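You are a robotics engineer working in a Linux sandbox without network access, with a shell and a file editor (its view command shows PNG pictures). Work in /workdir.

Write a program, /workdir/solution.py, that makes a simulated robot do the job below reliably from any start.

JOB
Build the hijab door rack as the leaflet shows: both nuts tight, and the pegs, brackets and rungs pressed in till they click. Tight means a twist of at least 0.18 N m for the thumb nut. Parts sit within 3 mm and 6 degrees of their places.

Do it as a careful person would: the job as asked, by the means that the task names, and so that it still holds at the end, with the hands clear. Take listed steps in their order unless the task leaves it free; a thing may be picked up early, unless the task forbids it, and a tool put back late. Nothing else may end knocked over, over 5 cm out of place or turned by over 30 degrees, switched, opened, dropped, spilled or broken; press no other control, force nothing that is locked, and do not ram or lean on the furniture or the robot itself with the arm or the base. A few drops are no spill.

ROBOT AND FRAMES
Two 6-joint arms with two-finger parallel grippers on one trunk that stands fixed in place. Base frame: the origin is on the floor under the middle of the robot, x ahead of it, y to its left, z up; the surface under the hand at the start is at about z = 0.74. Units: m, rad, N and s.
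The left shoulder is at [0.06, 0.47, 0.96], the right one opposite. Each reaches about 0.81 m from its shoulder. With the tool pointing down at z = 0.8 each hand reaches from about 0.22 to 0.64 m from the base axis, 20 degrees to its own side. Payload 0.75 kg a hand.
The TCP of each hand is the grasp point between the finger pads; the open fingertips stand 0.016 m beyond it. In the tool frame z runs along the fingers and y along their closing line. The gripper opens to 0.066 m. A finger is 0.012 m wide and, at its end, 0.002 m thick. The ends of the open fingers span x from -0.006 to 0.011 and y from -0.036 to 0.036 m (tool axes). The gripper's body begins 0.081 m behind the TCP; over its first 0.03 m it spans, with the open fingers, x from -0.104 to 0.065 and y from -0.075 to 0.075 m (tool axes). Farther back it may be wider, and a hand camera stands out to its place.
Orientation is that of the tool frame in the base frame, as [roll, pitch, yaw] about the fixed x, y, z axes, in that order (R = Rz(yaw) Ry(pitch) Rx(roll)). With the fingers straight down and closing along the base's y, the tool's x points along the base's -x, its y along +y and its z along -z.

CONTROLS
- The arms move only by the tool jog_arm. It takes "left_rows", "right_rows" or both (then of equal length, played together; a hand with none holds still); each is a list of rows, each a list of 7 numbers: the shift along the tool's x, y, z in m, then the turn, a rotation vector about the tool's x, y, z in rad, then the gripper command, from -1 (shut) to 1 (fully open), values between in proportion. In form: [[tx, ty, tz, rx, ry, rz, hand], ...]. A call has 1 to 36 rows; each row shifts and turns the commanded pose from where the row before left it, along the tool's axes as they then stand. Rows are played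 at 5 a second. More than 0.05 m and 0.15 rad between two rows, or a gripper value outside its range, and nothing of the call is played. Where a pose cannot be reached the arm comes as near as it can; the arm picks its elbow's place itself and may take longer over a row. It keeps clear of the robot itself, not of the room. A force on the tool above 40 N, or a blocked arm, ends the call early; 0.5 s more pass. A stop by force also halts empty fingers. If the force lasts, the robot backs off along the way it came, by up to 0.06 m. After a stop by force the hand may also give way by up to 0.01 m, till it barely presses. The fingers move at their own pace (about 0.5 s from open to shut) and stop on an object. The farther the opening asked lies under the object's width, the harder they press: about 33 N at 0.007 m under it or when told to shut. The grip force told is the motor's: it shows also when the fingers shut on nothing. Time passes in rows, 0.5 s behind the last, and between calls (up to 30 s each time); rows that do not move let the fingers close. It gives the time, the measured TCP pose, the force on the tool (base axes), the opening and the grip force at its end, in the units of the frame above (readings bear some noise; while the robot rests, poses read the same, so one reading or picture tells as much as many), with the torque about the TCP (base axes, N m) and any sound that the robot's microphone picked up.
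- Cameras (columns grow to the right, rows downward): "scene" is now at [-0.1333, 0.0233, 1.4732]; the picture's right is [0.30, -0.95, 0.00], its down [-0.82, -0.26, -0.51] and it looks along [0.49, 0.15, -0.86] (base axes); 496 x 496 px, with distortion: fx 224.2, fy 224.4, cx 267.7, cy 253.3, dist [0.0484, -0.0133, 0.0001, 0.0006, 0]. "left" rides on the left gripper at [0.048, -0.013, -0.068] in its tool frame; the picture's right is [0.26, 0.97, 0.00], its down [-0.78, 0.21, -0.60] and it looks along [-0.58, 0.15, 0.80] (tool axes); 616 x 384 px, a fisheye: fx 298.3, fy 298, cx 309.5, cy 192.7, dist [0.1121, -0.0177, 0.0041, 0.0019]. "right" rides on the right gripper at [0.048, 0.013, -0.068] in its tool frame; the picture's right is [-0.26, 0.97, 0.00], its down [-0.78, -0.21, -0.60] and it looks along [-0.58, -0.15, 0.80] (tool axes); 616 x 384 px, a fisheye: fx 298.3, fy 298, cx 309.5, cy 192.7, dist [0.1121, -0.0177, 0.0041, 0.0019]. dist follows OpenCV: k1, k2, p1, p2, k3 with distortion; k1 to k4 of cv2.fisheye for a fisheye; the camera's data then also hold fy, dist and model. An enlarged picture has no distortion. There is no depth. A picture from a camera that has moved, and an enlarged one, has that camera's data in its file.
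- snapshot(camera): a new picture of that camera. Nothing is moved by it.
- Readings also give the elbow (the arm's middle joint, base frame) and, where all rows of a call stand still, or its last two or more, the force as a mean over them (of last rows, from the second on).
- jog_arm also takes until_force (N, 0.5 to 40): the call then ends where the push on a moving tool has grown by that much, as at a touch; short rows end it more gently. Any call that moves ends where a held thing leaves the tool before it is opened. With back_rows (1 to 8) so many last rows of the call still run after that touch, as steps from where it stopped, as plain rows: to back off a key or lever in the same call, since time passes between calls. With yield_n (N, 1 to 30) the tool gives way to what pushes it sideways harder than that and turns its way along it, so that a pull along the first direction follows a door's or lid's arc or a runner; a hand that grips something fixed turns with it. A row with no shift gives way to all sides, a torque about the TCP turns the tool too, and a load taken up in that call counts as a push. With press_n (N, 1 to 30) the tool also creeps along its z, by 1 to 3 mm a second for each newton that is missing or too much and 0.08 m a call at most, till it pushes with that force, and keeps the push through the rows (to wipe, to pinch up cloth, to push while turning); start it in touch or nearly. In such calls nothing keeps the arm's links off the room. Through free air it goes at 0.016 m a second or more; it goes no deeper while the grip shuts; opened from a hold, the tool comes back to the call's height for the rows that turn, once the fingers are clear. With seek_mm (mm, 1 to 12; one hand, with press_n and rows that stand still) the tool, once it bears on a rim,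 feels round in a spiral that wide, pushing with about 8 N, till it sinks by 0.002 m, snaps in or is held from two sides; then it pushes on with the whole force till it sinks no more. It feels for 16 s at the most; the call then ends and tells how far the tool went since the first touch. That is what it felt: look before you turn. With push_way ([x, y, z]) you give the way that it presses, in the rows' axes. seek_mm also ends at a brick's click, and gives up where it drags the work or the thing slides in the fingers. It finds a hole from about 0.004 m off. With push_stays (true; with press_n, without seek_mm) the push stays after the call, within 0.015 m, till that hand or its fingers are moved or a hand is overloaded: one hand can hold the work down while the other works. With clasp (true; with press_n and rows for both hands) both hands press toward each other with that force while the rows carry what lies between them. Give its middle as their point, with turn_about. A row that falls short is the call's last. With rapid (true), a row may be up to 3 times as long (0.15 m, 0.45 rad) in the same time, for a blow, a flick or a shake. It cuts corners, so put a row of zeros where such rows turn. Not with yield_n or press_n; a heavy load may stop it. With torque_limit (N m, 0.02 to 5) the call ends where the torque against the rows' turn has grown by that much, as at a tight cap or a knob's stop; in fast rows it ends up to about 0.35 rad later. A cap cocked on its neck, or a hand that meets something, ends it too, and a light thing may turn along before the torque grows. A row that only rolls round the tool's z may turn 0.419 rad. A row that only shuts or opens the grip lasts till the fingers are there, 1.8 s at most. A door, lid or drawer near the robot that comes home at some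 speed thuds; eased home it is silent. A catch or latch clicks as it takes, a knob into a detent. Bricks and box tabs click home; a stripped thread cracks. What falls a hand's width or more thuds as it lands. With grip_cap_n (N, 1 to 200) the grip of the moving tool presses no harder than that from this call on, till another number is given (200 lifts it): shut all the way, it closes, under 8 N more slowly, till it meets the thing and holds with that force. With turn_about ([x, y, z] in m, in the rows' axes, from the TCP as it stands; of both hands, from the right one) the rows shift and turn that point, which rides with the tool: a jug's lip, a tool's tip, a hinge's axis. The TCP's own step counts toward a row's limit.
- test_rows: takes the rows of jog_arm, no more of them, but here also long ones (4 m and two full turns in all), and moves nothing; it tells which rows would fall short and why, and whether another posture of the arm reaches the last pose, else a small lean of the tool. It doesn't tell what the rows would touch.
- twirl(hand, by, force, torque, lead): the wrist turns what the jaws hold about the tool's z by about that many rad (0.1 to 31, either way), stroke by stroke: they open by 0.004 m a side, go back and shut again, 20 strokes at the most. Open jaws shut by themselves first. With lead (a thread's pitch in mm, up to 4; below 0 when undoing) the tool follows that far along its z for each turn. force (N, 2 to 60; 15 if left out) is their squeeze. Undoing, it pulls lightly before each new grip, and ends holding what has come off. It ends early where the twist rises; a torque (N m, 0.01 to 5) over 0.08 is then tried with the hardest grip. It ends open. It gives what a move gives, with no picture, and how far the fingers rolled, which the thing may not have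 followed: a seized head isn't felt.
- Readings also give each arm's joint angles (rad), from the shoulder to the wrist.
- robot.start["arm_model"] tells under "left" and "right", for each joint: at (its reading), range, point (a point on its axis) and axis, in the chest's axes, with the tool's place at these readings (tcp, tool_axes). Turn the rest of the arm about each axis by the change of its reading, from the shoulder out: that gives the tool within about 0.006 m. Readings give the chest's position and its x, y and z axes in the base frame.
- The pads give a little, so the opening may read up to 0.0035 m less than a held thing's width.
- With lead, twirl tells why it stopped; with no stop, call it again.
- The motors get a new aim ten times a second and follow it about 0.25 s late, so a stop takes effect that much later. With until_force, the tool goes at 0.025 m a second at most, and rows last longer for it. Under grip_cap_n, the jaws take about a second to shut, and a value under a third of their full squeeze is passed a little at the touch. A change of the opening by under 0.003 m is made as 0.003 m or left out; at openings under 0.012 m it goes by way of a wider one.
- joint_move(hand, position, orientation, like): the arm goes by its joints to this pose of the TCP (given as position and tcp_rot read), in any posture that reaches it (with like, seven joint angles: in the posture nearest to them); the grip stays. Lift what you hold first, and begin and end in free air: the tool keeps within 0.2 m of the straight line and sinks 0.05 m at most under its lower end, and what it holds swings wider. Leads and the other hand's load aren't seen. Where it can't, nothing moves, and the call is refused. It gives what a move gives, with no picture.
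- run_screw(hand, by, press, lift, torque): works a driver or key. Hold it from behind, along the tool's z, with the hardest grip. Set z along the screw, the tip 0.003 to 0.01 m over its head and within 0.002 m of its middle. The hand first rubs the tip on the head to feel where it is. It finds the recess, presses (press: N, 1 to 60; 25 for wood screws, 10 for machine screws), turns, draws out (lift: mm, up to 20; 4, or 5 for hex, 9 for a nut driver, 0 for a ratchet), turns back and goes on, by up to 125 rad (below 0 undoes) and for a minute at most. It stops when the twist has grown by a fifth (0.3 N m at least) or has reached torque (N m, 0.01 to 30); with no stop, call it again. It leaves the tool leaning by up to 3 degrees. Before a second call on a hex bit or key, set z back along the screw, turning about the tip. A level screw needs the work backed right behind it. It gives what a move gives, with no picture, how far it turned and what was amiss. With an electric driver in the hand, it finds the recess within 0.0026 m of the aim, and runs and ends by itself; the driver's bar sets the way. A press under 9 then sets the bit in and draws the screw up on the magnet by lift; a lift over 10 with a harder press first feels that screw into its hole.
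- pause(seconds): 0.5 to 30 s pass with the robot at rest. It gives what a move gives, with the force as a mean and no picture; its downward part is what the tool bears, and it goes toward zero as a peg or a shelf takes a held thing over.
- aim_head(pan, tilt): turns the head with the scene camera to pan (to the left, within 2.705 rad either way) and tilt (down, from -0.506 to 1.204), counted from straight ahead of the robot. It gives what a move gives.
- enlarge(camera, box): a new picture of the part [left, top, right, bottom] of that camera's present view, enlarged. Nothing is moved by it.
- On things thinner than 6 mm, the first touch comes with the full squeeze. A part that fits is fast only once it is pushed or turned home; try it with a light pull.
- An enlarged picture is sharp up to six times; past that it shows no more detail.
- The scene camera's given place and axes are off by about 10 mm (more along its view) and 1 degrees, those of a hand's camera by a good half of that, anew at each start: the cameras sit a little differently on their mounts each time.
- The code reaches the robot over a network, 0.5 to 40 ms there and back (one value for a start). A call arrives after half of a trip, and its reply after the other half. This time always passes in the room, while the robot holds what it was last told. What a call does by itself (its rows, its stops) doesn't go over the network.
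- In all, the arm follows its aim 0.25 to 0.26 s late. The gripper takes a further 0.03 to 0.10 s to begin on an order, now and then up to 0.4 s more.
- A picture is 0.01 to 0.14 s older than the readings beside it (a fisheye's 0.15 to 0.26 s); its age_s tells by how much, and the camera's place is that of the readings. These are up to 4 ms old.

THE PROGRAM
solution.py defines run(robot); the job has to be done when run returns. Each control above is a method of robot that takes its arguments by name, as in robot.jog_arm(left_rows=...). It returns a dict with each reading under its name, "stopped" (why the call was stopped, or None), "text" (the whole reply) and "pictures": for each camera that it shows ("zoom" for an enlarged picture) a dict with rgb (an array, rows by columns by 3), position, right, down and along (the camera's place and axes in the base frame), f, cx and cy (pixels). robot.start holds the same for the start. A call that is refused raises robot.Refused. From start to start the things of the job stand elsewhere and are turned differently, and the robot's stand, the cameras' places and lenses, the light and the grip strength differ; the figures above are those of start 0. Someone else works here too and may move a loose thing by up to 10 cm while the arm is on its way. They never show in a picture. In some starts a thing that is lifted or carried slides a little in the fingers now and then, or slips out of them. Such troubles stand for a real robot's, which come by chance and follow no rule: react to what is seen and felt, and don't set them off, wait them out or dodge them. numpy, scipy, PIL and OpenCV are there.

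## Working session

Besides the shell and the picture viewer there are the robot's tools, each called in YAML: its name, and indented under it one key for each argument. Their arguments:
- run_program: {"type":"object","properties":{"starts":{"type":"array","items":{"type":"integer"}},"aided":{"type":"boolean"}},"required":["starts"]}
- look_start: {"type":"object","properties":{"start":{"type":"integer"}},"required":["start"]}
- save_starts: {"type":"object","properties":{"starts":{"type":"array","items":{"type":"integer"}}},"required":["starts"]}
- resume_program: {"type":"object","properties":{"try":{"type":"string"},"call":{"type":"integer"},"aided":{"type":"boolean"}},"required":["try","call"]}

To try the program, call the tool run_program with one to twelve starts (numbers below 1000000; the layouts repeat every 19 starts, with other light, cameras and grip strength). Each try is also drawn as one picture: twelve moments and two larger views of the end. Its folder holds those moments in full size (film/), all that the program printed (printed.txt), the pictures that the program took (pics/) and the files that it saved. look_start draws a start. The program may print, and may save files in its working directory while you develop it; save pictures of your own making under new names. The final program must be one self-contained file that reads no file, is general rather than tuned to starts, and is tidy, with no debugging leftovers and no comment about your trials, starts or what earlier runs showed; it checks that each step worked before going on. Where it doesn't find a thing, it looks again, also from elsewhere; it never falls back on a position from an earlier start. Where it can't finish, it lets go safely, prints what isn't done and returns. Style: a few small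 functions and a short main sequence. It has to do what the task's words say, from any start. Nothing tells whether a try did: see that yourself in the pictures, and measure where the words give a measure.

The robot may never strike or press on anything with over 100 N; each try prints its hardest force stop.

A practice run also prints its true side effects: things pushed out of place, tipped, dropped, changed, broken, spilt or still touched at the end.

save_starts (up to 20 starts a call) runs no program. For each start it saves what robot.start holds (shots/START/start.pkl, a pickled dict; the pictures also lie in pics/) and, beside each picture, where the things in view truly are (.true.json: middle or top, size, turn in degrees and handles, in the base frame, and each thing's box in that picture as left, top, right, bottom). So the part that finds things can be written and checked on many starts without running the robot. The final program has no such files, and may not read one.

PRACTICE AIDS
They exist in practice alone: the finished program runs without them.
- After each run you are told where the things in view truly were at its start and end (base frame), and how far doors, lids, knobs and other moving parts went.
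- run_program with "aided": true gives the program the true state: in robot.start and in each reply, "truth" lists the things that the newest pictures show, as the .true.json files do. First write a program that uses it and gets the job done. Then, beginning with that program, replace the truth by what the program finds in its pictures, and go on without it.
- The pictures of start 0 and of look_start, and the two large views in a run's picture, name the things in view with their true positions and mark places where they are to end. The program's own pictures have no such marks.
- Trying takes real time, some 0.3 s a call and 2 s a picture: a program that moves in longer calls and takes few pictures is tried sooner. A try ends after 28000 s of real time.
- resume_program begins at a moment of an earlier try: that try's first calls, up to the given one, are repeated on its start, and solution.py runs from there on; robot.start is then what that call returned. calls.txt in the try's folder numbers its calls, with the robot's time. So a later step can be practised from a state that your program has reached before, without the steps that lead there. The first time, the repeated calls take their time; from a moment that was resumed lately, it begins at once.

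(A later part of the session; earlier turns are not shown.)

```bash
cd /workdir && cat src/c_arm.py src/e_plan.py
```

```text
# ---------------------------------------------------------------- an arm

JOINTS = [0, 1, 3, 4, 5, 6]
SAG = np.array([[0, 0.25, -0.57, 0, 0, 0], [0, 2.7, 0, 1.8, 1.8, 0]]) * DEG
MARGIN = np.array([0.08, 0.005, 0.08, 0.08, 0.08, 0.08])
STIFFNESS = np.array([100, 280, 280, 25, 110, 10])
PLAY = np.array([[0.24, 0.2, 0.5, 0.17, 0.19, 0.38], [0, -1.05, 0, 0, 0, 0]]) * DEG


def difference(A, B):
    """The shift and the turn from pose A to pose B, in the base's axes."""
    return np.r_[B[:3, 3] - A[:3, 3], cv2.Rodrigues(B[:3, :3] @ A[:3, :3].T)[0].ravel()]


class Trouble(Exception):
    """A step went wrong, and may be tried again."""


class Arm:
    """One arm. Poses are true ones: the readings' errors are learnt from pictures and taken out."""

    def __init__(self, robot, hand):
        self.robot, self.hand = robot, hand
        model, chest = robot.start['arm_model'][hand], np.array(robot.start['chest position'])
        self.rest, self.limits = np.array(model['at'])[JOINTS], np.array(model['range'])[JOINTS].T
        self.points, self.axes = np.array(model['point'])[JOINTS] + chest, unit(np.array(model['axis'])[JOINTS])
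        self.screws = np.zeros((6, 4, 4))
        self.screws[:, :3, :3] = np.cross(np.eye(3), self.axes[:, None])
        self.screws[:, :3, 3] = np.cross(self.points, self.axes)
        self.tip = pose(model['tcp'] + chest, Rotation.from_matrix(np.array(model['tool_axes']).T).as_matrix())
        self.errors, self.base, self.offsets, self.sights = np.zeros(12), np.eye(4), np.zeros(6), []
        self.opening, self.way, self.snaps = OPEN, np.zeros(6), 0
        self.read(robot.start)
        self.mount = inv(self.tool) @ View(robot.start['pictures'][hand]).told

    def chain(self, q):
        """The tool's pose as it reads at these joint angles, and its Jacobian."""
        T, points, axes = np.eye(4), [], []
        for screw, point, axis, angle in zip(self.screws, self.points, self.axes, q - self.rest):
            points.append(T[:3, :3] @ point + T[:3, 3])
            axes.append(T[:3, :3] @ axis)
            T = T + T @ screw @ (np.sin(angle) * np.eye(4) + (1 - np.cos(angle)) * screw)
        T = T @ self.tip
        return T, np.r_[np.cross(axes, T[:3, 3] - points).T, np.transpose(axes)]

    def unchain(self, goal, q):
        """Joint angles near q at which the tool reads as goal, or None."""
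        for _ in range(40):
            T, J = self.chain(q)
            miss = difference(T, goal)
            if np.abs(miss).max() < 1e-6:
                return q
            step = np.linalg.solve(J.T @ J + 1e-5 * np.eye(6), J.T @ miss)
            q = q + step * min(1, 0.5 / np.abs(step).max())
            q[2] = max(q[2], 0.1)

    def solve(self, T, near=None):
        """The joint readings that bring the tool to the true pose T, or None."""
        q = self.unchain(inv(self.base) @ T, self.rest if near is None else near + self.offsets)
        if q is not None:
            q = wrap(q - self.offsets)
            if ((q > self.limits[0] + MARGIN) & (q < self.limits[1] - MARGIN)).all():
                return q

    def strain(self, poses):
        """How awkward each of these tool poses is: far out, close in, leaning or turned away."""
        wrists = poses[:, :3, 3] - 0.2 * poses[:, :3, 2] - apply(self.base, self.points[1])
        out, far = np.linalg.norm(wrists[:, :2], axis=1), np.linalg.norm(wrists, axis=1)
        lean = np.arccos(np.clip(-poses[:, 2, 2], -1, 1))
        turned = wrap(np.arctan2(-poses[:, 1, 0], -poses[:, 0, 0]) - np.arctan2(wrists[:, 1], wrists[:, 0]))
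        return (np.where(far > 0.596, np.inf, (np.maximum(far - 0.555, 0) / 0.02) ** 2) + (np.maximum(0.28 - out, 0) / 0.06) ** 2
                + (lean / 0.4) ** 2 + (poses[:, 2, 1] / 0.25) ** 2 + (turned / 1.5) ** 2)

    def reaches(self, T):
        postures = [self.solve(up(T, height)) for height in (-0.005, 0.05)]
        return all(q is not None and q[4] > 0.3 for q in postures)

    def nearer(self, T):
        """T, drawn as far toward the shoulder as it takes to reach it."""
        poses = (pose((self.points[1] - T[:3, 3]) * (part, part, 0)) @ T for part in np.arange(0, 0.5, 0.02))
        return next((S for S in poses if self.strain(S[None])[0] < 12 and self.reaches(S)), T)

    def read(self, reply):
        self.reply = {key.replace(self.hand + '_', ''): value for key, value in reply.items()}
        told = pose(self.reply['position'], Rotation.from_euler('xyz', self.reply['tcp_rot']).as_matrix())
        rough = np.array(self.reply['joint angles'])[JOINTS]
        fine = self.unchain(told, rough)
        self.q = fine if fine is not None and np.abs(fine - rough).max() < 0.02 else rough
        self.gap = self.reply['finger_gap']

    def place(self, q):
        return self.base @ self.chain(q + self.offsets)[0]

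    @property
    def tool(self):
        return self.place(self.q)

    @property
    def goal(self):
        return self.place(self.plan)

    def call(self, control, **options):
        self.read(getattr(self.robot, control)(**options))
        self.snaps += 'snap' in self.reply['text'].partition('heard')[2]

    def jog(self, steps, **options):
        rows = [[*map(float, step), 2 * self.opening / OPEN - 1] for step in steps]
        self.call('jog_arm', **{self.hand + '_rows': rows}, **options)

    def aim(self, q):
        """The joint angles to ask for, so that the joints come to rest at q for all their sag and friction."""
        self.way = np.clip(0.8 * self.way + (q + self.bias - self.asked) / (0.3 * DEG), -1, 1)
        self.plan, self.asked, lever = q, q + self.bias, self.chain(q)[1][2]
        return self.asked + SAG[0] + SAG[1] * lever + (PLAY[0] + PLAY[1] * lever) * self.way

    def posture(self, T, near=None):
        q = self.solve(T, near)
        if q is None:
            raise Trouble(f'the {self.hand} arm cannot reach there')
        return q

    def travel(self, T):
        """Go through free air to T, by the joints."""
        self.asked, self.bias = self.q, np.zeros(6)
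        self.lead = self.aim(self.posture(T))
        goal = self.chain(self.lead)[0]
        self.call('joint_move', hand=self.hand, position=goal[:3, 3].tolist(),
                  orientation=Rotation.from_matrix(goal[:3, :3]).as_euler('xyz').tolist(),
                  like=np.insert(self.lead, 2, 0).tolist())
        self.go_on()

    def go_on(self):
        if self.reply['stopped']:
            raise Trouble(self.reply['stopped'])

    def follow(self, leads, **options):
        poses = [self.chain(self.lead)[0]]
        for q in leads:
            count = int(np.linalg.norm(difference(poses[-1], self.chain(q)[0]) / np.repeat([0.045, 0.135], 3))) + 1
            poses += [self.chain(between)[0] for between in np.linspace(self.lead, q, count + 1)[1:]]
            self.lead = q
        steps = [twist(inv(a) @ b) for a, b in zip(poses, poses[1:])]
        for k in range(0, len(steps), 36):
            self.jog(steps[k:k + 36], **options)
            self.go_on()

    def route(self, first, T, pace):
        """The postures on the straight way from the posture first to T, turning as the joints allow."""
        last, start = self.posture(T), self.place(first)[:3, 3]
        count = int(max(np.linalg.norm(T[:3, 3] - start) / pace, np.linalg.norm(last - first) / 0.09)) + 1
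        for part in np.arange(1, count + 1) / count:
            q = first + (last - first) * part
            yield self.posture(pose(start + (T[:3, 3] - start) * part, self.place(q)[:3, :3]), q)

    def line(self, *goals, pace=0.025):
        """Go straight from goal to goal."""
        routes, leads = [[self.plan]], []
        for T in goals:
            routes.append(list(self.route(routes[-1][-1], T, pace)))
        for T, route in zip(goals, routes[1:]):
            if np.linalg.norm((T - self.goal)[:3, 3]) > 0.05:
                self.bias = np.zeros(6)
            leads += [self.aim(q) for q in route]
        self.follow(leads)

    def rise(self, height):
        """Go straight up from wherever a touch has left the tool, and take up the reckoning again."""
        count = int(height / 0.015) + 1
        self.jog([[*self.tool[2, :3] * height / count, 0, 0, 0]] * count)
        self.travel(self.tool)

    def bear(self, forces, point):
        """Push with about these forces in turn at this point of the tool, as far down as it now is."""
        T, J = self.chain(self.q + self.offsets)
        lever = T[:3, :3] @ point
        rest = self.aim(self.posture(up(self.goal, -self.miss(point)[2]), self.plan))
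        self.follow([rest + J.T @ np.r_[force, np.cross(lever, force)] / STIFFNESS for force in forces])

    def press(self, travel):
        """Bear down on what the shut fingertips touch, harder and harder, till it snaps in."""
        floor, before = apply(self.tool, TIP)[2] - travel, self.snaps
        for force in range(8, 45, 5):
            self.bear([(0, 0, -force)] * 2, TIP)
            note('  press', force, self.reply['contact_force'], self.miss(TIP) / MM, apply(self.tool, TIP)[2] / MM)  # DEV
            astray = np.linalg.norm(self.miss(TIP)[:2]) > 4 * MM or apply(self.tool, TIP)[2] < floor
            if self.snaps > before or astray or np.linalg.norm(self.reply['contact_force']) > 34:
                break
        self.bear([(0, 0, 0)], TIP)

    def miss(self, point):
        return apply(self.goal, point) - apply(self.tool, point)

    def steer(self, point, drop=0.0):
        """Take out most of how far this point of the tool is off sideways, while going down by drop."""
        T, J = self.chain(self.q + self.offsets)
        ease = np.array([0.1, drop > 0, drop > 0, 2, 2, 0])
        sway = (J[:3] + np.cross(J[3:].T, T[:3, :3] @ point).T) * ease
        fix = self.miss(point) * [0.7, 0.7, 0]
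        fix /= max(1, np.linalg.norm(fix) / (2 * MM))
        self.bias = self.bias + ease * (sway.T @ np.linalg.solve(sway @ sway.T + 0.004 * np.eye(3), fix))
        self.line(up(self.goal, -drop))

    def land(self, T, point, tolerance, beyond=0.0):
        """Come down to T in small steps, with this point of the tool true sideways.

        The joints stick and jump when they turn round, so a poor approach is begun again from above.
        """
        for tries in range(4):
            self.bias = np.zeros(6)
            self.line(up(T, 0.026), up(T, 0.014))
            for _ in range(9):
                gap, aside = apply(self.tool, point)[2] - apply(T, point)[2], np.linalg.norm(self.miss(point)[:2])
                if gap < 4 * MM:
                    break
                self.steer(point, 3 * MM)
            note('  land', gap / MM, self.miss(point) / MM)  # DEV
            if aside < tolerance * (1 + tries / 5):
                break
        self.line(up(self.goal, -gap - beyond))

    def centre(self, T, point):
        """Go to T near by and stay there, with this point of the tool true sideways."""
        self.line(T)
        self.relax()
        for _ in range(5):
            if np.linalg.norm(self.miss(point)[:2]) > MM:
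                self.steer(point)

    def relax(self):
        """Take off the extra that the last move needed against friction, lest the joints creep on."""
        self.way = np.zeros(6)
        self.follow([self.aim(self.plan)])

    def wind(self, angle, **options):
        """Roll the hand about its own axis; above zero tightens."""
        count = int(abs(angle) / 0.41) + 1
        self.plan, self.asked, self.lead = (q - np.eye(6)[5] * angle for q in (self.plan, self.asked, self.lead))
        self.jog([np.eye(6)[5] * angle / count] * count + [np.zeros(6)] * 2, **options)
        self.go_on()

    def grip(self, opening):
        self.opening = opening
        self.jog([np.zeros(6)] * 2)
        self.go_on()

    def look(self):
        self.call('pause', seconds=0.5)
        view = View(self.robot.snapshot(camera=self.hand)['pictures'][self.hand], self.tool @ self.mount)
        view.blinds = [(solid.at(self.tool), MM) for solid in finger_shape(self.gap).solids]
        return view

    def find_mount(self, picture):
        """Where the camera truly sits on the hand, from the fingers' edges in its picture."""
        T, match = locate(View(picture, self.mount), finger_shape(self.gap), np.eye(4), np.eye(4), [4] * 3 + [0.7] * 3)
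        self.mount = inv(T) @ self.mount
        return match

    def mounted(self, errors):
        return pose(self.points[0] + errors[:3], errors[3:6]) @ pose(-self.points[0])

    def learn(self, camera):
        """Refit the joints' offsets, knowing where the camera now truly is."""
        self.sights.append((self.q, camera @ inv(self.mount)))
        scatter_ = np.repeat([MM, 0.3 * DEG], 3)
        spread = np.r_[0.015, 0.015, 0.003, [0.008] * 3, [0.06] * 6]

        def misses(x):
            base = self.mounted(x)
            return np.r_[np.ravel([difference(base @ self.chain(q + x[6:])[0], T) / scatter_
                                   for q, T in self.sights]), x / spread]
        x = least_squares(misses, self.errors, loss='soft_l1').x
        self.errors, self.base, self.offsets = x, self.mounted(x), x[6:]
        note('learn', x[:3] / MM, x[3:] / DEG, 'res', misses(x)[:-12].reshape(-1, 6).std(0))  # DEV


# ---------------------------------------------------------------- choosing a grasp

Choice = namedtuple('Choice', 'strain arm grip opening poses')


def is_clear(T, opening, dots):
    """Whether the gripper at T keeps off the table and off these points."""
    near = apply(inv(T), dots)
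    return all(apply(T, solid.corners)[:, 2].min() > TABLE + low and solid.depth(near).min() > margin
               for solids, low, margin in ((BODY.solids, 10 * MM, 6 * MM), (finger_shape(opening).solids, -1.5 * MM, MM))
               for solid in solids)


def choose(arm, grips, stops, dots, least=40):
    """The easiest and best balanced grip that serves at each stop (a stack of poses to pick one from), or None."""
    options, best = [], None
    for grip, opening in grips:
        strains = [arm.strain(poses @ grip) + (grip[0, 3] / 0.08) ** 2 for poses in stops]
        options.append((sum(strain.min() for strain in strains), grip, opening, strains))
    for bound, grip, opening, strains in sorted(options, key=lambda option: option[0]):
        if bound >= least:
            break
        total, chosen = 0, []
        for poses, strain in zip(stops, strains):
            usable = (i for i in np.argsort(strain) if total + strain[i] < least
                      and is_clear(poses[i] @ grip, opening, dots) and arm.reaches(poses[i] @ grip))
            i = next(usable, None)
            if i is None:
                break
            total, chosen = total + strain[i], chosen + [poses[i]]
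        else:
            best, least = Choice(total, arm, grip, opening, chosen), total
    return best


def must(choice, name):
    if not choice:
        raise Trouble(f'the hand cannot get at the {name}')
    return choice
```

```bash
cd /workdir && cat src/d_find.py
```

```text
# ---------------------------------------------------------------- finding things with the head's camera

TILES = [(0.21, 0.23), (0.52, 0.18), (-0.11, 0.2)]
NEAR, FAR = 0.22, 0.76
FLAT = np.array([0.005, 0.005, 1e-4, 1e-3, 1e-3, 0.15])


def grid(xs, ys, z=0.0):
    return np.stack(np.meshgrid(xs, ys, [z], indexing='ij'), -1).reshape(-1, 3)


def moved(T, offsets):
    poses = np.tile(T, (len(offsets), 1, 1))
    poses[:, :3, 3] += offsets
    return poses


def level(T):
    return shift(*T[:2, 3], TABLE) @ spin(heading(T))


def zoom(robot, scene, y, half):
    uv = scene.pixels(grid((NEAR, FAR), (y - half, y + half), TABLE))
    middle, size = (uv.max(0) + uv.min(0)) / 2, np.ptp(uv, axis=0).max() / 2
    return View(robot.enlarge(camera='scene', box=np.r_[middle - size, middle + size].tolist())['pictures']['zoom'])


def find_frame(views, spread):
    """The frame's pose; spread tells how far the pictures' own pose may be off in height and tilt."""
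    spots = grid(np.arange(0.3, 0.62, 0.012), np.arange(0.05, 0.38, 0.012), TABLE)
    spots = spots[np.argsort(np.linalg.norm(spots - spots.mean(0), axis=1))]
    guesses = np.array([moved(spin(angle * DEG), spots) for angle in range(0, 360, 4)])
    scores = np.concatenate([views[0].rate(FRAME, poses, 9) for poses in guesses])
    guesses = guesses.reshape(-1, 4, 4)[np.argsort(-scores)[:16]]
    spread = [0.03, 0.03, *spread, 0.1]
    T = max((fit(views[:1], FRAME, T, spread, (12, 6, 3, 1.5)) for T in guesses), key=lambda found: found[1])[0]
    T, match, _ = fit(views, FRAME, T, spread, (3, 1.5, 0.8))
    note('frame found', match, mm(T))  # DEV
    if match < 0.55:
        raise Trouble('the frame is not to be seen')
    return T


def add_tints(views):
    """Give each picture the hue of its pixels, counted from that of the table top."""
    for view in views:
        view.tints = -np.diff(np.log(view.image + 4), axis=2)
    uv = views[0].pixels(grid(np.arange(0.3, 0.65, 0.005), np.arange(0.05, 0.4, 0.005), TABLE))
    u, v = uv[views[0].inside(uv)].astype(int).T
    wood = np.median(views[0].tints[v, u], 0)
    for view in views:
        view.tints = view.tints - wood


def like(view, tint):
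    width = 0.07 + 0.25 * np.linalg.norm(tint)
    return np.exp(-0.5 * (np.linalg.norm(view.tints - tint, axis=2) / width) ** 4)[None]


def wooden(view):
    return np.linalg.norm(view.tints - (0.03, 0.08), axis=2) < 0.16


def guess_parts(view, kind, rests, y, half):
    """The poses in one picture at which both colour and edges suggest such a part, with their scores."""
    colour, found = like(view, kind.tint), []
    steps = np.arange(-0.04, 0.04, 3.3 * MM if kind.hull.radius < 0.1 else 5 * MM)
    offsets = grid(steps, steps)
    offsets = offsets[np.argsort(np.linalg.norm(offsets, axis=1))]
    for cell in grid(np.arange(NEAR + 0.04, FAR, 0.08), np.arange(y - half + 0.04, y + half, 0.08)):
        for rest in rests:
            poses = moved(shift(*(cell - kind.middle(rest))[:2]) @ rest, offsets)
            shares = view.lookup(colour, poses, kind.core)
            if shares.max() > 0.5:
                poses, shares = poses[shares > 0.5], shares[shares > 0.5]
                scores = view.rate(kind.shape, poses, 3, 48) * np.sqrt(shares)
                found += [(scores[i], poses[i], view) for i in np.argsort(-scores)[:5]]
    return found


def judge(view, kind, T):
    """Fit a guess, and score it by its edges, its colour and the wood round it."""
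    foot = shift(*kind.middle(T))
    S, match, _ = fit([view], kind.shape.at(inv(foot) @ T), foot, FLAT, (3, 1.5, 0.8), 2.0)
    T = S @ inv(foot) @ T
    mask = np.zeros(view.rgb.shape[:2], np.uint8)
    cv2.fillConvexPoly(mask, cv2.convexHull(view.pixels(apply(T, kind.dots)).round().astype(np.int32)), 1)
    round_it = cv2.dilate(mask, np.ones((13, 13))) > cv2.dilate(mask, np.ones((5, 5)))
    wood = (wooden(view) & round_it).sum() / (round_it.sum() + 1)
    colour = view.lookup(like(view, kind.tint), T[None], kind.core)[0]
    return np.sqrt(match * view.rate(kind.shape, T[None], 1)[0] * colour * wood), T


def find_parts(views, kind, rests, count, taken):
    """Up to count parts of this kind that lie in one of these ways, and not where there are solids already."""
    step, alike = int(np.clip(4 * MM / kind.hull.radius / DEG, 3, 15)), (kind.turns[:, 2, 2] > 0).sum()
    rests = [spin(angle * DEG) @ rest for rest in rests
             for angle in range(0, 360 // alike if abs(rest[2, 2]) > 0.99 else 360, step)]
    guesses = [guess for view, tile in zip(views, TILES) for guess in guess_parts(view, kind, rests, *tile)]
    tried, fits, parts = np.zeros((0, 3)), [], []
    for _, T, view in sorted(guesses, key=lambda guess: -guess[0]):
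        crowd = (np.linalg.norm(tried - kind.middle(T), axis=1) < 12 * MM).sum()
        if len(fits) < 20 * count + 50 and crowd < 4 and is_free(kind, T, taken):
            tried = np.r_[tried, [kind.middle(T)]]
            fits.append(judge(view, kind, T))
    for score, T in sorted(fits, key=lambda found: -found[0]):
        if score > 0.25 and is_free(kind, T, taken + [kind.hull.at(S) for S in parts]):
            parts.append(T)
            if len(parts) < count + 2:  # DEV
                note('  part', kind.name, score, kind.middle(T) / MM, T[2, 2], heading(T) / DEG)  # DEV
    return parts[:count]


def is_free(kind, T, solids):
    core = apply(T, kind.core)
    return all(solid.depth(core).min() > 0 for solid in solids)


def find_edge(view):
    """How far ahead the table's top begins."""
    light = view.image.sum(2)
    top = (wooden(view) & (light > 0.72 * np.median(light[wooden(view)]))).astype(float)[None]
    xs = np.arange(0.18, 0.34, 0.002)
    shares = view.lookup(top, moved(np.eye(4), grid(xs, [0])), grid([0], np.arange(0.08, 0.36, 0.01), TABLE))
    return xs[np.argmax(shares > 0.6)]


def find_clutter(views, known):
    """Points in the bulky things that are neither table nor known, taken to be as tall as they may be."""
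    points = []
    for view, (y, half) in zip(views, TILES):
        strange = (np.linalg.norm(view.tints, axis=2) > 0.13).astype(np.uint8)
        bulky = cv2.morphologyEx(cv2.medianBlur(strange, 9), cv2.MORPH_OPEN, cv2.getStructuringElement(cv2.MORPH_ELLIPSE, (33, 33)))
        column = grid(np.arange(NEAR + 0.08, FAR, 0.008), np.arange(y - half - 0.1, y + half, 0.008), TABLE)
        column = column[cKDTree(known[:, :2]).query(column[:, :2])[0] > 0.035]
        for _ in range(7):
            column = column[view.lookup(bulky[None], moved(np.eye(4), column), np.zeros((1, 3))) > 0]
            points.append(column)
            column = column + (0, 0, 0.01)
    return np.concatenate(points)
```

```bash
cd /workdir && head -c 29000 src/f_job.py
```

```text
# ---------------------------------------------------------------- the bench: what lies where

PARK = {'left': shift(0.25, 0.5, 1.05) @ DOWN, 'right': shift(0.3, -0.42, 1.05) @ DOWN}
LOOKS = {'left': [(-100, 0, 200, 0, 0), (-40, 60, 130, -50, 0), (-100, 30, 130, 40, 0), (-80, -40, 130, 0, -15),
                  (0, 120, 110, -30, 10), (20, 60, 150, 10, -20)],
         'right': [(-40, -90, 210, 65, -25), (-70, -160, 140, 20, -10), (0, -120, 130, 90, -25),
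                   (-60, -40, 140, 60, -35), (20, -180, 180, 110, -20), (-70, -170, 120, 90, 0)]}
HANDLES = [(grip, OPEN) for grip in holds([(-25, 110, 2), (-75, 110, 2)], (0,), (10, 25), 18, 4)]
Part = namedtuple('Part', 'kind pose')


class Bench:
    """The arms, the frame with what is fitted to it, the loose parts and the one that is held."""

    def __init__(self, robot):
        self.robot, self.left, self.right = robot, Arm(robot, 'left'), Arm(robot, 'right')
        self.arm, self.frame, self.fitted, self.loose, self.load = None, None, [], [], None
        self.levelling, self.edge, self.clutter, self.homes = None, None, np.zeros((0, 3)), None
        self.vacated, self.snaps = [], 0

    def built(self):
        return [Part(kind, self.frame @ seat) for kind, seat in self.fitted]

    def solids(self):
        return FRAME.at(self.frame).solids + [kind.hull.at(T) for kind, T in self.built() + self.loose]

    def dots(self, but=None):
        """Points all over what stands in the way, but for the part at this pose."""
        parts = [apply(T, kind.dots) for kind, T in self.built() + self.loose
                 if but is None or np.linalg.norm(kind.middle(T) - kind.middle(but)) > MM]
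        return np.concatenate([self.clutter, *parts] + [apply(self.frame, FRAME_DOTS)] * (but is not self.frame))

    def use(self, arm):
        """One arm works at a time; the other waits out of the way and out of the head's view."""
        if self.arm not in (None, arm):
            glide(self, self.arm, PARK[self.arm.hand])
        self.arm = arm
        return arm


class Load:
    """A part in the fingers."""

    def __init__(self, choice, kind, origin):
        self.arm, self.kind, self.origin, self.opening = choice.arm, kind, origin, choice.opening
        self.hold, self.seat = inv(self.arm.tool) @ origin, None
        self.hold[1, 3] -= kind.middle(self.hold)[1]

    @property
    def pose(self):
        return self.arm.tool @ self.hold

    @property
    def lead(self):
        return apply(self.hold, self.kind.lead)

    def is_held(self):
        return abs(self.arm.gap - self.opening + SLACK) < 5 * MM

    def see(self, view):
        """See how it now sits in the fingers."""
        for spread in ((2.5, 0.7, 2.5, 1.5, 4, 3), (6, 1, 6, 3, 15, 10)):
            T, match = locate(view, self.kind.shape, self.pose, self.arm.tool @ shift(*TIP * 0.75), spread)
            if match > 0.55:
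                break
        show('held', view, [(self.kind.shape, T)])  # DEV
        note('held', self.kind.name, match, mm(shift(*-TIP) @ inv(self.arm.tool) @ T @ inv(self.hold) @ shift(*TIP)))  # DEV
        if match < 0.45 or not self.is_held():
            raise Trouble(f'the {self.kind.name} does not sit in the fingers as it did')
        self.hold = inv(self.arm.tool) @ T
        view.blinds += [(solid.at(T), MM) for solid in self.kind.shape.solids]


def survey(bench):
    """With both arms out of the way, take pictures of the table and find the frame in them."""
    bench.use(None)
    scene = View(bench.robot.aim_head(pan=0.2, tilt=0.75)['pictures'].get('scene')
                 or bench.robot.snapshot(camera='scene')['pictures']['scene'])
    views = [zoom(bench.robot, scene, *tile) for tile in TILES]
    keep('survey', dict(zooms=[view.picture for view in views], truth=bench.robot.truth))  # DEV
    if bench.levelling is None:
        T, eye = find_frame(views, (0.03, 0.03, 0.03)), scene.told[:3, 3]
        tilt = pose(eye, np.cross(T[:3, 2], (0, 0, 1))) @ pose(-eye)
        bench.levelling = up(tilt, TABLE - (tilt @ T)[2, 3])
    for view in views:
        view.camera = bench.levelling @ view.told
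    bench.frame = level(find_frame(views, (5e-4, 2e-3, 2e-3)))
    add_tints(views)
    return views


def take_stock(bench):
    """Find all the parts as they are laid out, the table's edge and what else stands about."""
    views, bench.loose = survey(bench), []
    for kind, count in ((NUT, 2), (RUNG, 3), (STRIP, 1), (BRACKET, 6), (PLATE, 2)):
        bench.loose += [Part(kind, T) for T in find_parts(views, kind, kind.rests[:1], count, bench.solids())]
    strips = [T for kind, T in bench.loose if kind is STRIP]
    if not strips:
        raise Trouble('the pegs are not to be seen')
    bench.loose = [part for part in bench.loose if part.kind is not STRIP] + [Part(PEG, strips[0] @ T) for T in SOCKETS]
    bench.edge, bench.clutter = find_edge(views[0]), find_clutter(views, bench.dots())
    for view in views:  # DEV
        show(f'stock{views.index(view)}', view, [(kind.shape, T) for kind, T in bench.loose] + [(FRAME, bench.frame)])  # DEV


def find_missing(bench, kind):
    """Look for those parts of this kind that are not where they were, however they may lie now."""
    missing = sum(other is kind for other, _ in STEPS) - sum(other is kind for other, _ in bench.fitted + bench.loose)
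    if missing > 0:
        views = survey(bench)
        bench.loose += [Part(kind, T) for T in find_parts(views, kind, kind.rests, missing, bench.solids())]
        for view in views:  # DEV
            show(f'stock{views.index(view)}', view, [(kind.shape, T) for kind, T in bench.loose] + [(FRAME, bench.frame)])  # DEV


def see_frame(bench, view):
    """The frame's pose as the hand in use now has to reckon with it."""
    view.blinds += [(solid.at(T), MM) for kind, T in bench.built() for solid in kind.shape.solids]
    pivot = shift(*bench.arm.tool[:2, 3], TABLE)
    for spread, tries in (((3, 3, 2, 0.3, 0.3, 0.6), 1), ((10, 10, 2, 0.3, 0.3, 3), 8)):
        T, match = locate(view, FRAME, bench.frame, pivot, spread, tries=tries)
        if match > 0.45:
            show('frame', view, [(FRAME, T)])  # DEV
            bench.frame = level(T)
            return T
    show('noframe', view, [(FRAME, T)])  # DEV
    raise Trouble('the frame is not where it was')


# ---------------------------------------------------------------- moving about

def is_safe(bench, T, dots):
    """Whether the hand in use, and what it holds, pass well clear of everything at T."""
    low = [apply(T, TIP)[None]] + ([apply(T @ bench.load.hold, bench.load.kind.dots)] if bench.load else [])
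    low = np.concatenate(low)
    return (low[:, 2].min() > TABLE + 0.029 and dots.query(low)[0].min() > 10 * MM
            and is_clear(up(T, -8 * MM), round(max(bench.arm.opening, bench.arm.gap), 3), dots.data))


def glide(bench, arm, T):
    """Go up, across and down to T, no higher than what stands in between asks."""
    dots = cKDTree(bench.dots())
    for height in np.arange(TABLE + 0.04, 1.06, 0.01):
        first, last = (up(S, max(0, height - S[2, 3])) for S in (arm.goal, T))
        if all(is_safe(bench, arm.place(q), dots) for q in [arm.posture(first), *arm.route(arm.posture(first), last, 0.015)]):
            return arm.line(first, last, T)
    raise Trouble('there is no clear way')


def calibrate(bench, arm):
    """Learn where the arm truly is, by looking at the frame from several postures."""
    bench.use(arm)
    arm.sights, before = [], bench.frame
    for x, y, z, yaw, tilt in LOOKS[arm.hand]:
        arm.travel(arm.nearer(pose(before[:3, 3] + np.multiply((x, y, z), MM)) @ spin(yaw * DEG) @ pitch(tilt * DEG) @ DOWN))
        view = arm.look()
        spread = np.repeat((4, 1.2) if arm.sights else (14, 3), 3)
        T, match = locate(view, FRAME, before, view.camera, spread, count=6000)
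        show('sight', view, [(FRAME, T)])  # DEV
        if match > 0.6:
            arm.learn(before @ inv(T) @ view.camera)
    arm.travel(arm.tool)
    survey(bench)
    if len(arm.sights) < 5 or apart(FRAME_DOTS, before, bench.frame) > 2 * MM:
        raise Trouble(f'the {arm.hand} hand did not get a steady view of the frame')


def frame_homes(bench):
    """Two poses for the frame, between the parts on its left and the rungs on its right.

    At the first the left hand can stand upright over both studs; at the second the table bears all of it.
    """
    shoulder = apply(bench.left.base, bench.left.points[1])
    y = min(T[1, 3] for kind, T in bench.loose if kind is PEG) - 0.21
    x = shoulder[0] + np.clip(np.sqrt(0.578 ** 2 - (shoulder[1] - y + STUDS[1][0] * MM) ** 2) - STUDS[1][1] * MM, 0.265, 0.33)
    rungs = max((apply(T, kind.dots)[:, 1].max() for kind, T in bench.loose if kind is RUNG), default=y)
    places = (x, y), (max(bench.edge + 0.138, x, shoulder[0] + 0.3), min(y, rungs + 0.2))
    return [shift(*place, TABLE) @ spin(-np.pi / 2) for place in places]


def move_frame(bench, goal):
    """Slide the frame by its top bar, unless it lies near enough to this pose."""
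    for slack in (20, 12, 12, 20):
        if apart(FRAME_DOTS, goal, bench.frame) < slack * MM:
            return
        arm = bench.use(bench.left)
        handle, arm.opening = must(choose(arm, HANDLES, [bench.frame[None], goal[None]], bench.dots(bench.frame)), 'frame').grip, OPEN
        glide(bench, arm, up(bench.frame @ handle, 0.035))
        arm.land(see_frame(bench, arm.look()) @ handle, TIP, 2 * MM)
        arm.grip(0)
        if abs(arm.gap - 0.05) > 5 * MM:
            raise Trouble('the frame is not in the fingers')
        arm.line(goal @ handle, pace=0.012)
        arm.grip(OPEN)
        bench.frame = goal
        arm.line(up(arm.goal, 0.05))
        survey(bench)
        note('frame moved', goal[:2, 3] / MM, mm(inv(goal) @ bench.frame))  # DEV
    raise Trouble('the frame does not slide')


# ---------------------------------------------------------------- handling a part

def take(bench, kind, choice):
    """Pick up the part at the choice's first pose."""
    arm, T, grip = bench.use(choice.arm), choice.poses[0], choice.grip
    part = min((part for part in bench.loose if part.kind is kind), key=lambda part: np.linalg.norm(kind.middle(part.pose) - kind.middle(T)))
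    arm.opening = choice.opening
    for tries in range(3):
        glide(bench, arm, up(T @ grip @ shift(z=-0.025), 0.015))
        view, before = arm.look(), T
        T, match = locate(view, kind.shape, T, shift(*kind.middle(T)), (4, 4, 1.5, 0.5, 0.5, 1 if kind is RUNG else 6))
        show('loose', view, [(kind.shape, T)])  # DEV
        if match < 0.45 or np.linalg.norm(kind.middle(T) - kind.middle(before)) < 6 * MM:
            break
    bench.loose = [other for other in bench.loose if other is not part]
    if match < 0.45:
        raise Trouble(f'the {kind.name} is not where it was')
    arm.land(T @ grip, TIP, 1.5 * MM)
    arm.grip(0)
    bench.load = Load(choice, kind, T)
    note('gripped', arm.gap / MM, (choice.opening - SLACK) / MM, mm(inv(T @ grip) @ arm.tool))  # DEV
    if not bench.load.is_held():
        raise Trouble(f'the {kind.name} is not in the fingers')
    arm.line(up(arm.goal, 0.025), pace=0.008)
    if kind is BRACKET:
        bench.vacated.append(T[:3, 3])


def let_go(bench):
    arm, opening = bench.load.arm, bench.load.opening
    bench.load = None
    arm.grip(opening)
    arm.line(up(arm.goal, 0.035))


def put_down(bench, T):
    """Set the held part down at T."""
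    load, arm = bench.load, bench.use(bench.load.arm)
    glide(bench, arm, up(T @ inv(load.hold), 0.032))
    load.see(arm.look())
    arm.land(T @ inv(load.hold), load.lead, 2 * MM)
    arm.bear([(0, 0, -2)] * 2 + [(0, 0, 0)], load.lead)
    note('put down', mm(inv(T) @ load.pose))  # DEV
    bench.loose.append(Part(load.kind, pose([*load.pose[:2, 3], T[2, 3]], T[:3, :3])))
    let_go(bench)


def spots(bench, kind, rest, places):
    """The poses at which the part would lie free at one of these places."""
    taken = cKDTree(bench.dots()[:, :2])
    poses = (shift(*(place - kind.middle(T))[:2]) @ T for place in places for T in turned([rest], 15))
    return np.array([T for T in poses if apply(T, kind.dots)[:, 0].min() > bench.edge + 0.01
                     and taken.query(apply(T, kind.hull.corners)[:, :2])[0].min() > 0.02])


def carries(bench, kind, parts, goals, least):
    """For each arm and each of these loose parts, the easiest way to bring it to one of the goals."""
    choices = (choose(arm, kind.grips, [T @ kind.turns, goals], bench.dots(T), least)
               for arm in (bench.left, bench.right) for T in parts if len(goals))
    return sorted(filter(None, choices), key=lambda choice: choice.strain + (choice.arm is bench.right))


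def plan_fetch(bench, kind, seats):
    """The next move with a part of this kind, and whether that is to its seat; else it is to a handier place."""
    parts = [T for other, T in bench.loose if other is kind]
    direct = carries(bench, kind, parts, seats, 40)
    if direct and (direct[0].strain < 5 or kind is RUNG):
        return direct[0], True
    rests = [rest for rest in kind.rests if apply(rest, kind.dots)[:, 2].min() < TABLE + MM]
    for places in (apply(bench.frame, grid((0.1, 0.07, 0.04, 0), (-0.085, -0.05, -0.015))), bench.vacated):
        moves = [move for rest in rests for move in carries(bench, kind, parts, spots(bench, kind, rest, places), 40)]
        for move in sorted(moves, key=lambda move: (-round(move.poses[0][0, 3], 2), move.strain)):
            if places is bench.vacated or carries(bench, kind, move.poses[1:], seats, 8):
                return move, False
        if direct:
            return direct[0], True
    raise Trouble(f'no {kind.name} is within reach')


def fetch(bench, kind, seat):
    """Take a loose part so that it can go onto the seat, laying it ready first if need be."""
    for _ in range(4):
        find_missing(bench, kind)
        choice, ready = plan_fetch(bench, kind, bench.frame @ seat @ kind.turns)
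        note('FETCH' if ready else 'STAGE', kind.name, choice.arm.hand, choice.strain, choice.poses[0][:3, 3], choice.poses[1][:3, 3], np.arccos(-choice.grip[2, 2]) / DEG)  # DEV
        take(bench, kind, choice)
        if ready:
            bench.load.seat = inv(bench.frame) @ choice.poses[1]
            return
        put_down(bench, choice.poses[1])
    raise Trouble(f'no hand can take a {kind.name} the right way')


def present(bench):
    """Hold the part beside its seat, where the camera sees both; gives the seat's pose."""
    load, arm, dots = bench.load, bench.use(bench.load.arm), cKDTree(bench.dots())
    over = up(bench.frame @ load.seat @ inv(load.hold), load.kind.touch + 0.019)
    beside = over @ shift(y=0.025 * np.sign((bench.frame - over)[:3, 3] @ over[:3, 1]))
    ahead = pose(over[:3, 0] * [-0.015, -0.015, 0]) @ beside
    stands = np.array([ahead, beside, over])
    costs = arm.strain(stands) + (0, 2, 6) + [0 if is_safe(bench, T, dots) else 50 for T in stands]
    glide(bench, arm, stands[np.argmin(costs)])
    view = arm.look()
    load.see(view)
    return see_frame(bench, view) @ load.seat


def feel_in(load, place, aside):
    """Lower the part onto its seat and rub it about lightly, till it sinks; gives its height over the seat."""
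    arm, kind = load.arm, load.kind
    arm.land(pose((*aside, kind.touch)) @ place @ inv(load.hold), load.lead, 0.9 * MM, 1.5 * MM)

    def height():
        return apply(inv(place) @ load.pose, kind.lead)[2] - kind.lead[2]
    circle, rubs = np.arange(12) * np.pi / 3, [4, 6.5]
    while height() > kind.loose + MM:
        before = height()
        arm.bear([(0, 0, -4)] * 2, load.lead)
        note('  feel', before / MM, apply(inv(place) @ load.pose, kind.lead) / MM - kind.lead / MM)  # DEV
        if height() > before - 0.7 * MM:
            if not rubs:
                break
            force = rubs.pop(0)
            arm.bear([(2 * np.cos(a), 2 * np.sin(a), -force) for a in circle] + [(0, 0, -force)], load.lead)
    arm.bear([(0, 0, 0)], load.lead)
    return height()


def insert(bench):
    """Put the held part loosely into its seat, and let it go only once it is seen to be in."""
    load, arm, kind = bench.load, bench.load.arm, bench.load.kind
    for tries in range(10):
        aside = 0.3 * MM * max(tries - 2, 0) ** 0.5 * np.array([np.cos(2.4 * tries), np.sin(2.4 * tries)])
        height = feel_in(load, present(bench), aside)
        note('TRY', kind.name, tries, height / MM)  # DEV
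        if height < kind.touch - 1.2 * MM:
            view = arm.look()
            load.see(view)
            lead = apply(inv(see_frame(bench, view) @ load.seat) @ load.pose, kind.lead) - kind.lead
            note('  in?', lead / MM)  # DEV
            if lead[2] < kind.touch - 2 * MM and np.linalg.norm(lead[:2]) < 7 * MM:
                bench.fitted.append(Part(kind, load.seat))
                return let_go(bench)
        arm.line(up(arm.goal, kind.touch - height + 0.012), pace=0.008)
    raise Trouble(f'the {kind.name} does not go in')


def inspect(bench):
    """Look at the part that was put in last; gives its seat's pose and its own."""
    (kind, seat), view = bench.fitted[-1], bench.arm.look()
    blinds = list(view.blinds)
    place = see_frame(bench, view) @ seat
    view.blinds = blinds + [(solid.at(T), MM) for other, T in bench.built()[:-1] for solid in other.shape.solids]
    T, match = locate(view, kind.shape, up(place, kind.loose / 2), place, (1, 1, 3, 2, 2, 10 if kind is NUT else 2))
    note('lies', kind.name, match, mm(inv(place) @ T))  # DEV
    show('lies', view, [(kind.shape, T)])  # DEV
    if match < 0.45:
        bench.fitted.pop()
        raise Trouble(f'the {kind.name} is not on its seat')
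    return place, T


def stand_over(bench, grips):
    """Bring an open hand over the part that was put in last, ready for one of these grips; gives that grip."""
    kind, place = bench.built()[-1]
    stops, dots = [up(place, kind.loose) @ kind.turns], bench.dots(place)
    choice = must(bench.arm and choose(bench.arm, grips, stops, dots, 5) or choose(bench.left, grips, stops, dots), kind.name)
    arm = bench.use(choice.arm)
    arm.opening = 0.042
    glide(bench, arm, up(choice.poses[0] @ choice.grip, 0.032))
    return inv(up(place, kind.loose)) @ choice.poses[0] @ choice.grip


# ---------------------------------------------------------------- making a part fast

STROKE = 2.6
TIGHT = 0.25


def check_plate(bench):
    stand_over(bench, PLATE.grips)
    place, T = inspect(bench)
    if apart(PLATE.dots, place, T) > 4 * MM:
        bench.loose.append(Part(bench.fitted.pop().kind, T))
        raise Trouble('the plate does not lie flat')


def press_home(bench):
    """Press the part in with the shut fingertips till it clicks."""
    kind = bench.fitted[-1].kind
    for _ in range(4):
        thumb, arm = stand_over(bench, kind.thumbs), bench.arm
        place, T = inspect(bench)
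        if bench.left.snaps + bench.right.snaps > bench.snaps and (T - place)[2, 3] < 3 * MM:
            return
        arm.opening = 0
        arm.land(pose(apply(T @ thumb, TIP) - apply(place @ thumb, TIP)) @ place @ thumb, TIP, 1.2 * MM, MM)
        arm.press(0.012)
        arm.line(up(arm.goal, 0.03), pace=0.015)
    raise Trouble(f'the {kind.name} does not click in')


def hold_frame(bench):
    """Bear on the frame's side with the right fingertips, so that it does not turn with the nut."""
    grips = [(grip, 0.0) for grip in holds([(150, -76, BAR + 2)], (165, 180), (35, 40), 15.8)]
    choice = must(choose(bench.right, grips, [bench.frame[None]], bench.dots()), 'frame')
    arm = bench.use(bench.right)
    arm.opening = 0
    glide(bench, arm, up(bench.frame @ choice.grip, 0.035))
    T = see_frame(bench, arm.look()) @ choice.grip
    arm.land(T, TIP, 2 * MM, MM)
    for _ in range(2):
        arm.bear([(0, 0, -9)] * 2, TIP)
    note('holding', apply(inv(T) @ arm.tool, TIP) / MM - TIP / MM, arm.reply['contact_force'])  # DEV
    if np.linalg.norm(apply(inv(T) @ arm.tool, TIP) - TIP) > 7 * MM:
        raise Trouble('the right hand does not bear on the frame')
    bench.arm = None


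def turn_nut(arm, height, idle):
    """One stroke with the gripped nut, slower as it nears its seat; whether it has come tight."""
    free = min((height - 0.8 * MM) / MM * 2 * np.pi, arm.plan[5] + STROKE)
    if free > 0.3:
        arm.wind(free)
        idle.append(arm.reply['ft_torque'][2])
    twists = [0, 0]
    while min(twists[-2:]) < TIGHT and twists[-1] < TIGHT + 0.07:
        if arm.plan[5] < 0.05 - STROKE:
            return False
        arm.wind((4 if twists[-1] > 0.1 else 12) * DEG)
        twists.append(arm.reply['ft_torque'][2] - np.median(idle))
    note('twists', np.array(twists), np.array(idle))  # DEV
    return True


def screw_down(bench):
    """Run the nut down stroke by stroke and tighten it, while the other hand holds the frame."""
    hold_frame(bench)
    stand_over(bench, NUT.grips)
    arm, idle, axis = bench.arm, [0.07], TIP * [0, 0, 1]
    for stroke in range(14):
        arm.wind(arm.plan[5] - STROKE)
        place, T = inspect(bench)
        height = (T - place)[2, 3]
        grips = up(pose(T[:3, 3], (spin(heading(T)))[:3, :3]), max(4 * MM - height, 2.5 * MM) - 5 * MM) @ ROUND @ NUT.grips[0][0]
        grip = max(grips, key=lambda S: S[:3, 0] @ arm.goal[:3, 0])
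        if stroke:
            arm.centre(grip, axis)
        else:
            arm.land(grip, axis, MM)
            arm.relax()
        arm.grip(0)
        note('stroke', height / MM, arm.gap / MM, arm.miss(axis) / MM)  # DEV
        if abs(arm.gap - 0.026) > 4 * MM:
            raise Trouble('the nut is not in the fingers')
        tight = turn_nut(arm, height, idle)
        arm.grip(0.042)
        if tight:
            arm.line(up(arm.goal, 0.035))
            place, T = inspect(bench)
            bench.use(None)
            bench.right.bear([(0, 0, 0)], TIP)
            bench.use(bench.right).line(up(bench.right.goal, 0.04))
            if (T - place)[2, 3] < 1.5 * MM:
                return
            break
    raise Trouble('the nut does not run down')


# ---------------------------------------------------------------- the job

FASTEN = {PLATE: check_plate, NUT: screw_down, PEG: press_home, BRACKET: press_home, RUNG: press_home}


def get_ready(bench):
    """Find where the hands' cameras sit, and take both arms out of the head's view."""
    for arm in (bench.left, bench.right):
        arm.travel(PARK[arm.hand])
        arm.find_mount(bench.robot.start['pictures'][arm.hand])


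def draw_frame(bench):
    bench.homes = frame_homes(bench)
    move_frame(bench, bench.homes[0])


def install(bench, number):
    """Carry out this step of the leaflet, from whatever an earlier try at it has left."""
    kind, seat = STEPS[number]
    if len(bench.fitted) <= number:
        if not bench.load:
            move_frame(bench, bench.homes[kind not in (PLATE, NUT)])
            fetch(bench, kind, seat)
        bench.snaps = bench.left.snaps + bench.right.snaps
        insert(bench)
    FASTEN[kind](bench)
    note('DONE', number, kind.name, max(bench.left.reply['time_s'], bench.right.reply['time_s']))  # DEV
    save(bench, number)  # DEV


def withdraw(bench):
    """Open the hands that hold no part, lift both and take them out of the way."""
    for arm in sorted((bench.left, bench.right), key=lambda arm: arm is not bench.arm):
        arm.call('pause', seconds=0.5)
        if bench.load and not bench.load.is_held():
            bench.load = None
        if not (bench.load and bench.load.arm is arm) and arm.gap > 2 * MM:
            arm.grip(min(arm.gap + SLACK, OPEN))
        arm.rise(np.clip(TABLE + 0.12 - arm.tool[2, 3], 0.005, 0.07))
        arm.travel(PARK[arm.hand])
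    bench.arm = None


def put_back(bench):
    if bench.load:
        put_down(bench, bench.load.origin)


def persist(bench, step, *details):
    """Take a step. After trouble, look where the frame is and try again; now and then with a new grasp."""
    for tries in range(8):
        try:
            if tries:
                withdraw(bench)
                survey(bench)
            if tries % 3 == 2:
                put_back(bench)
            return step(bench, *details)
        except (Trouble, bench.robot.Refused) as trouble:
            note('TROUBLE', trouble, where(trouble))  # DEV
            reason = trouble
    raise Trouble(reason)


def give_up(bench, trouble, done):
    for step in (withdraw, put_back, withdraw):
        with suppress(Trouble, bench.robot.Refused):
            step(bench)
    print(f'Stopped because {trouble}. Not done:', ', '.join(kind.name for kind, _ in STEPS[done:]))


def run(robot):
    bench, number = Bench(robot), 0
    try:
        persist(bench, get_ready)
        persist(bench, take_stock)
        persist(bench, calibrate, bench.left)
        persist(bench, draw_frame)
        persist(bench, calibrate, bench.right)
        save(bench, -1)  # DEV
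        for number in range(len(STEPS)):
            persist(bench, install, number)
        persist(bench, Bench.use, None)
    except Trouble as trouble:
        give_up(bench, trouble, number)
```

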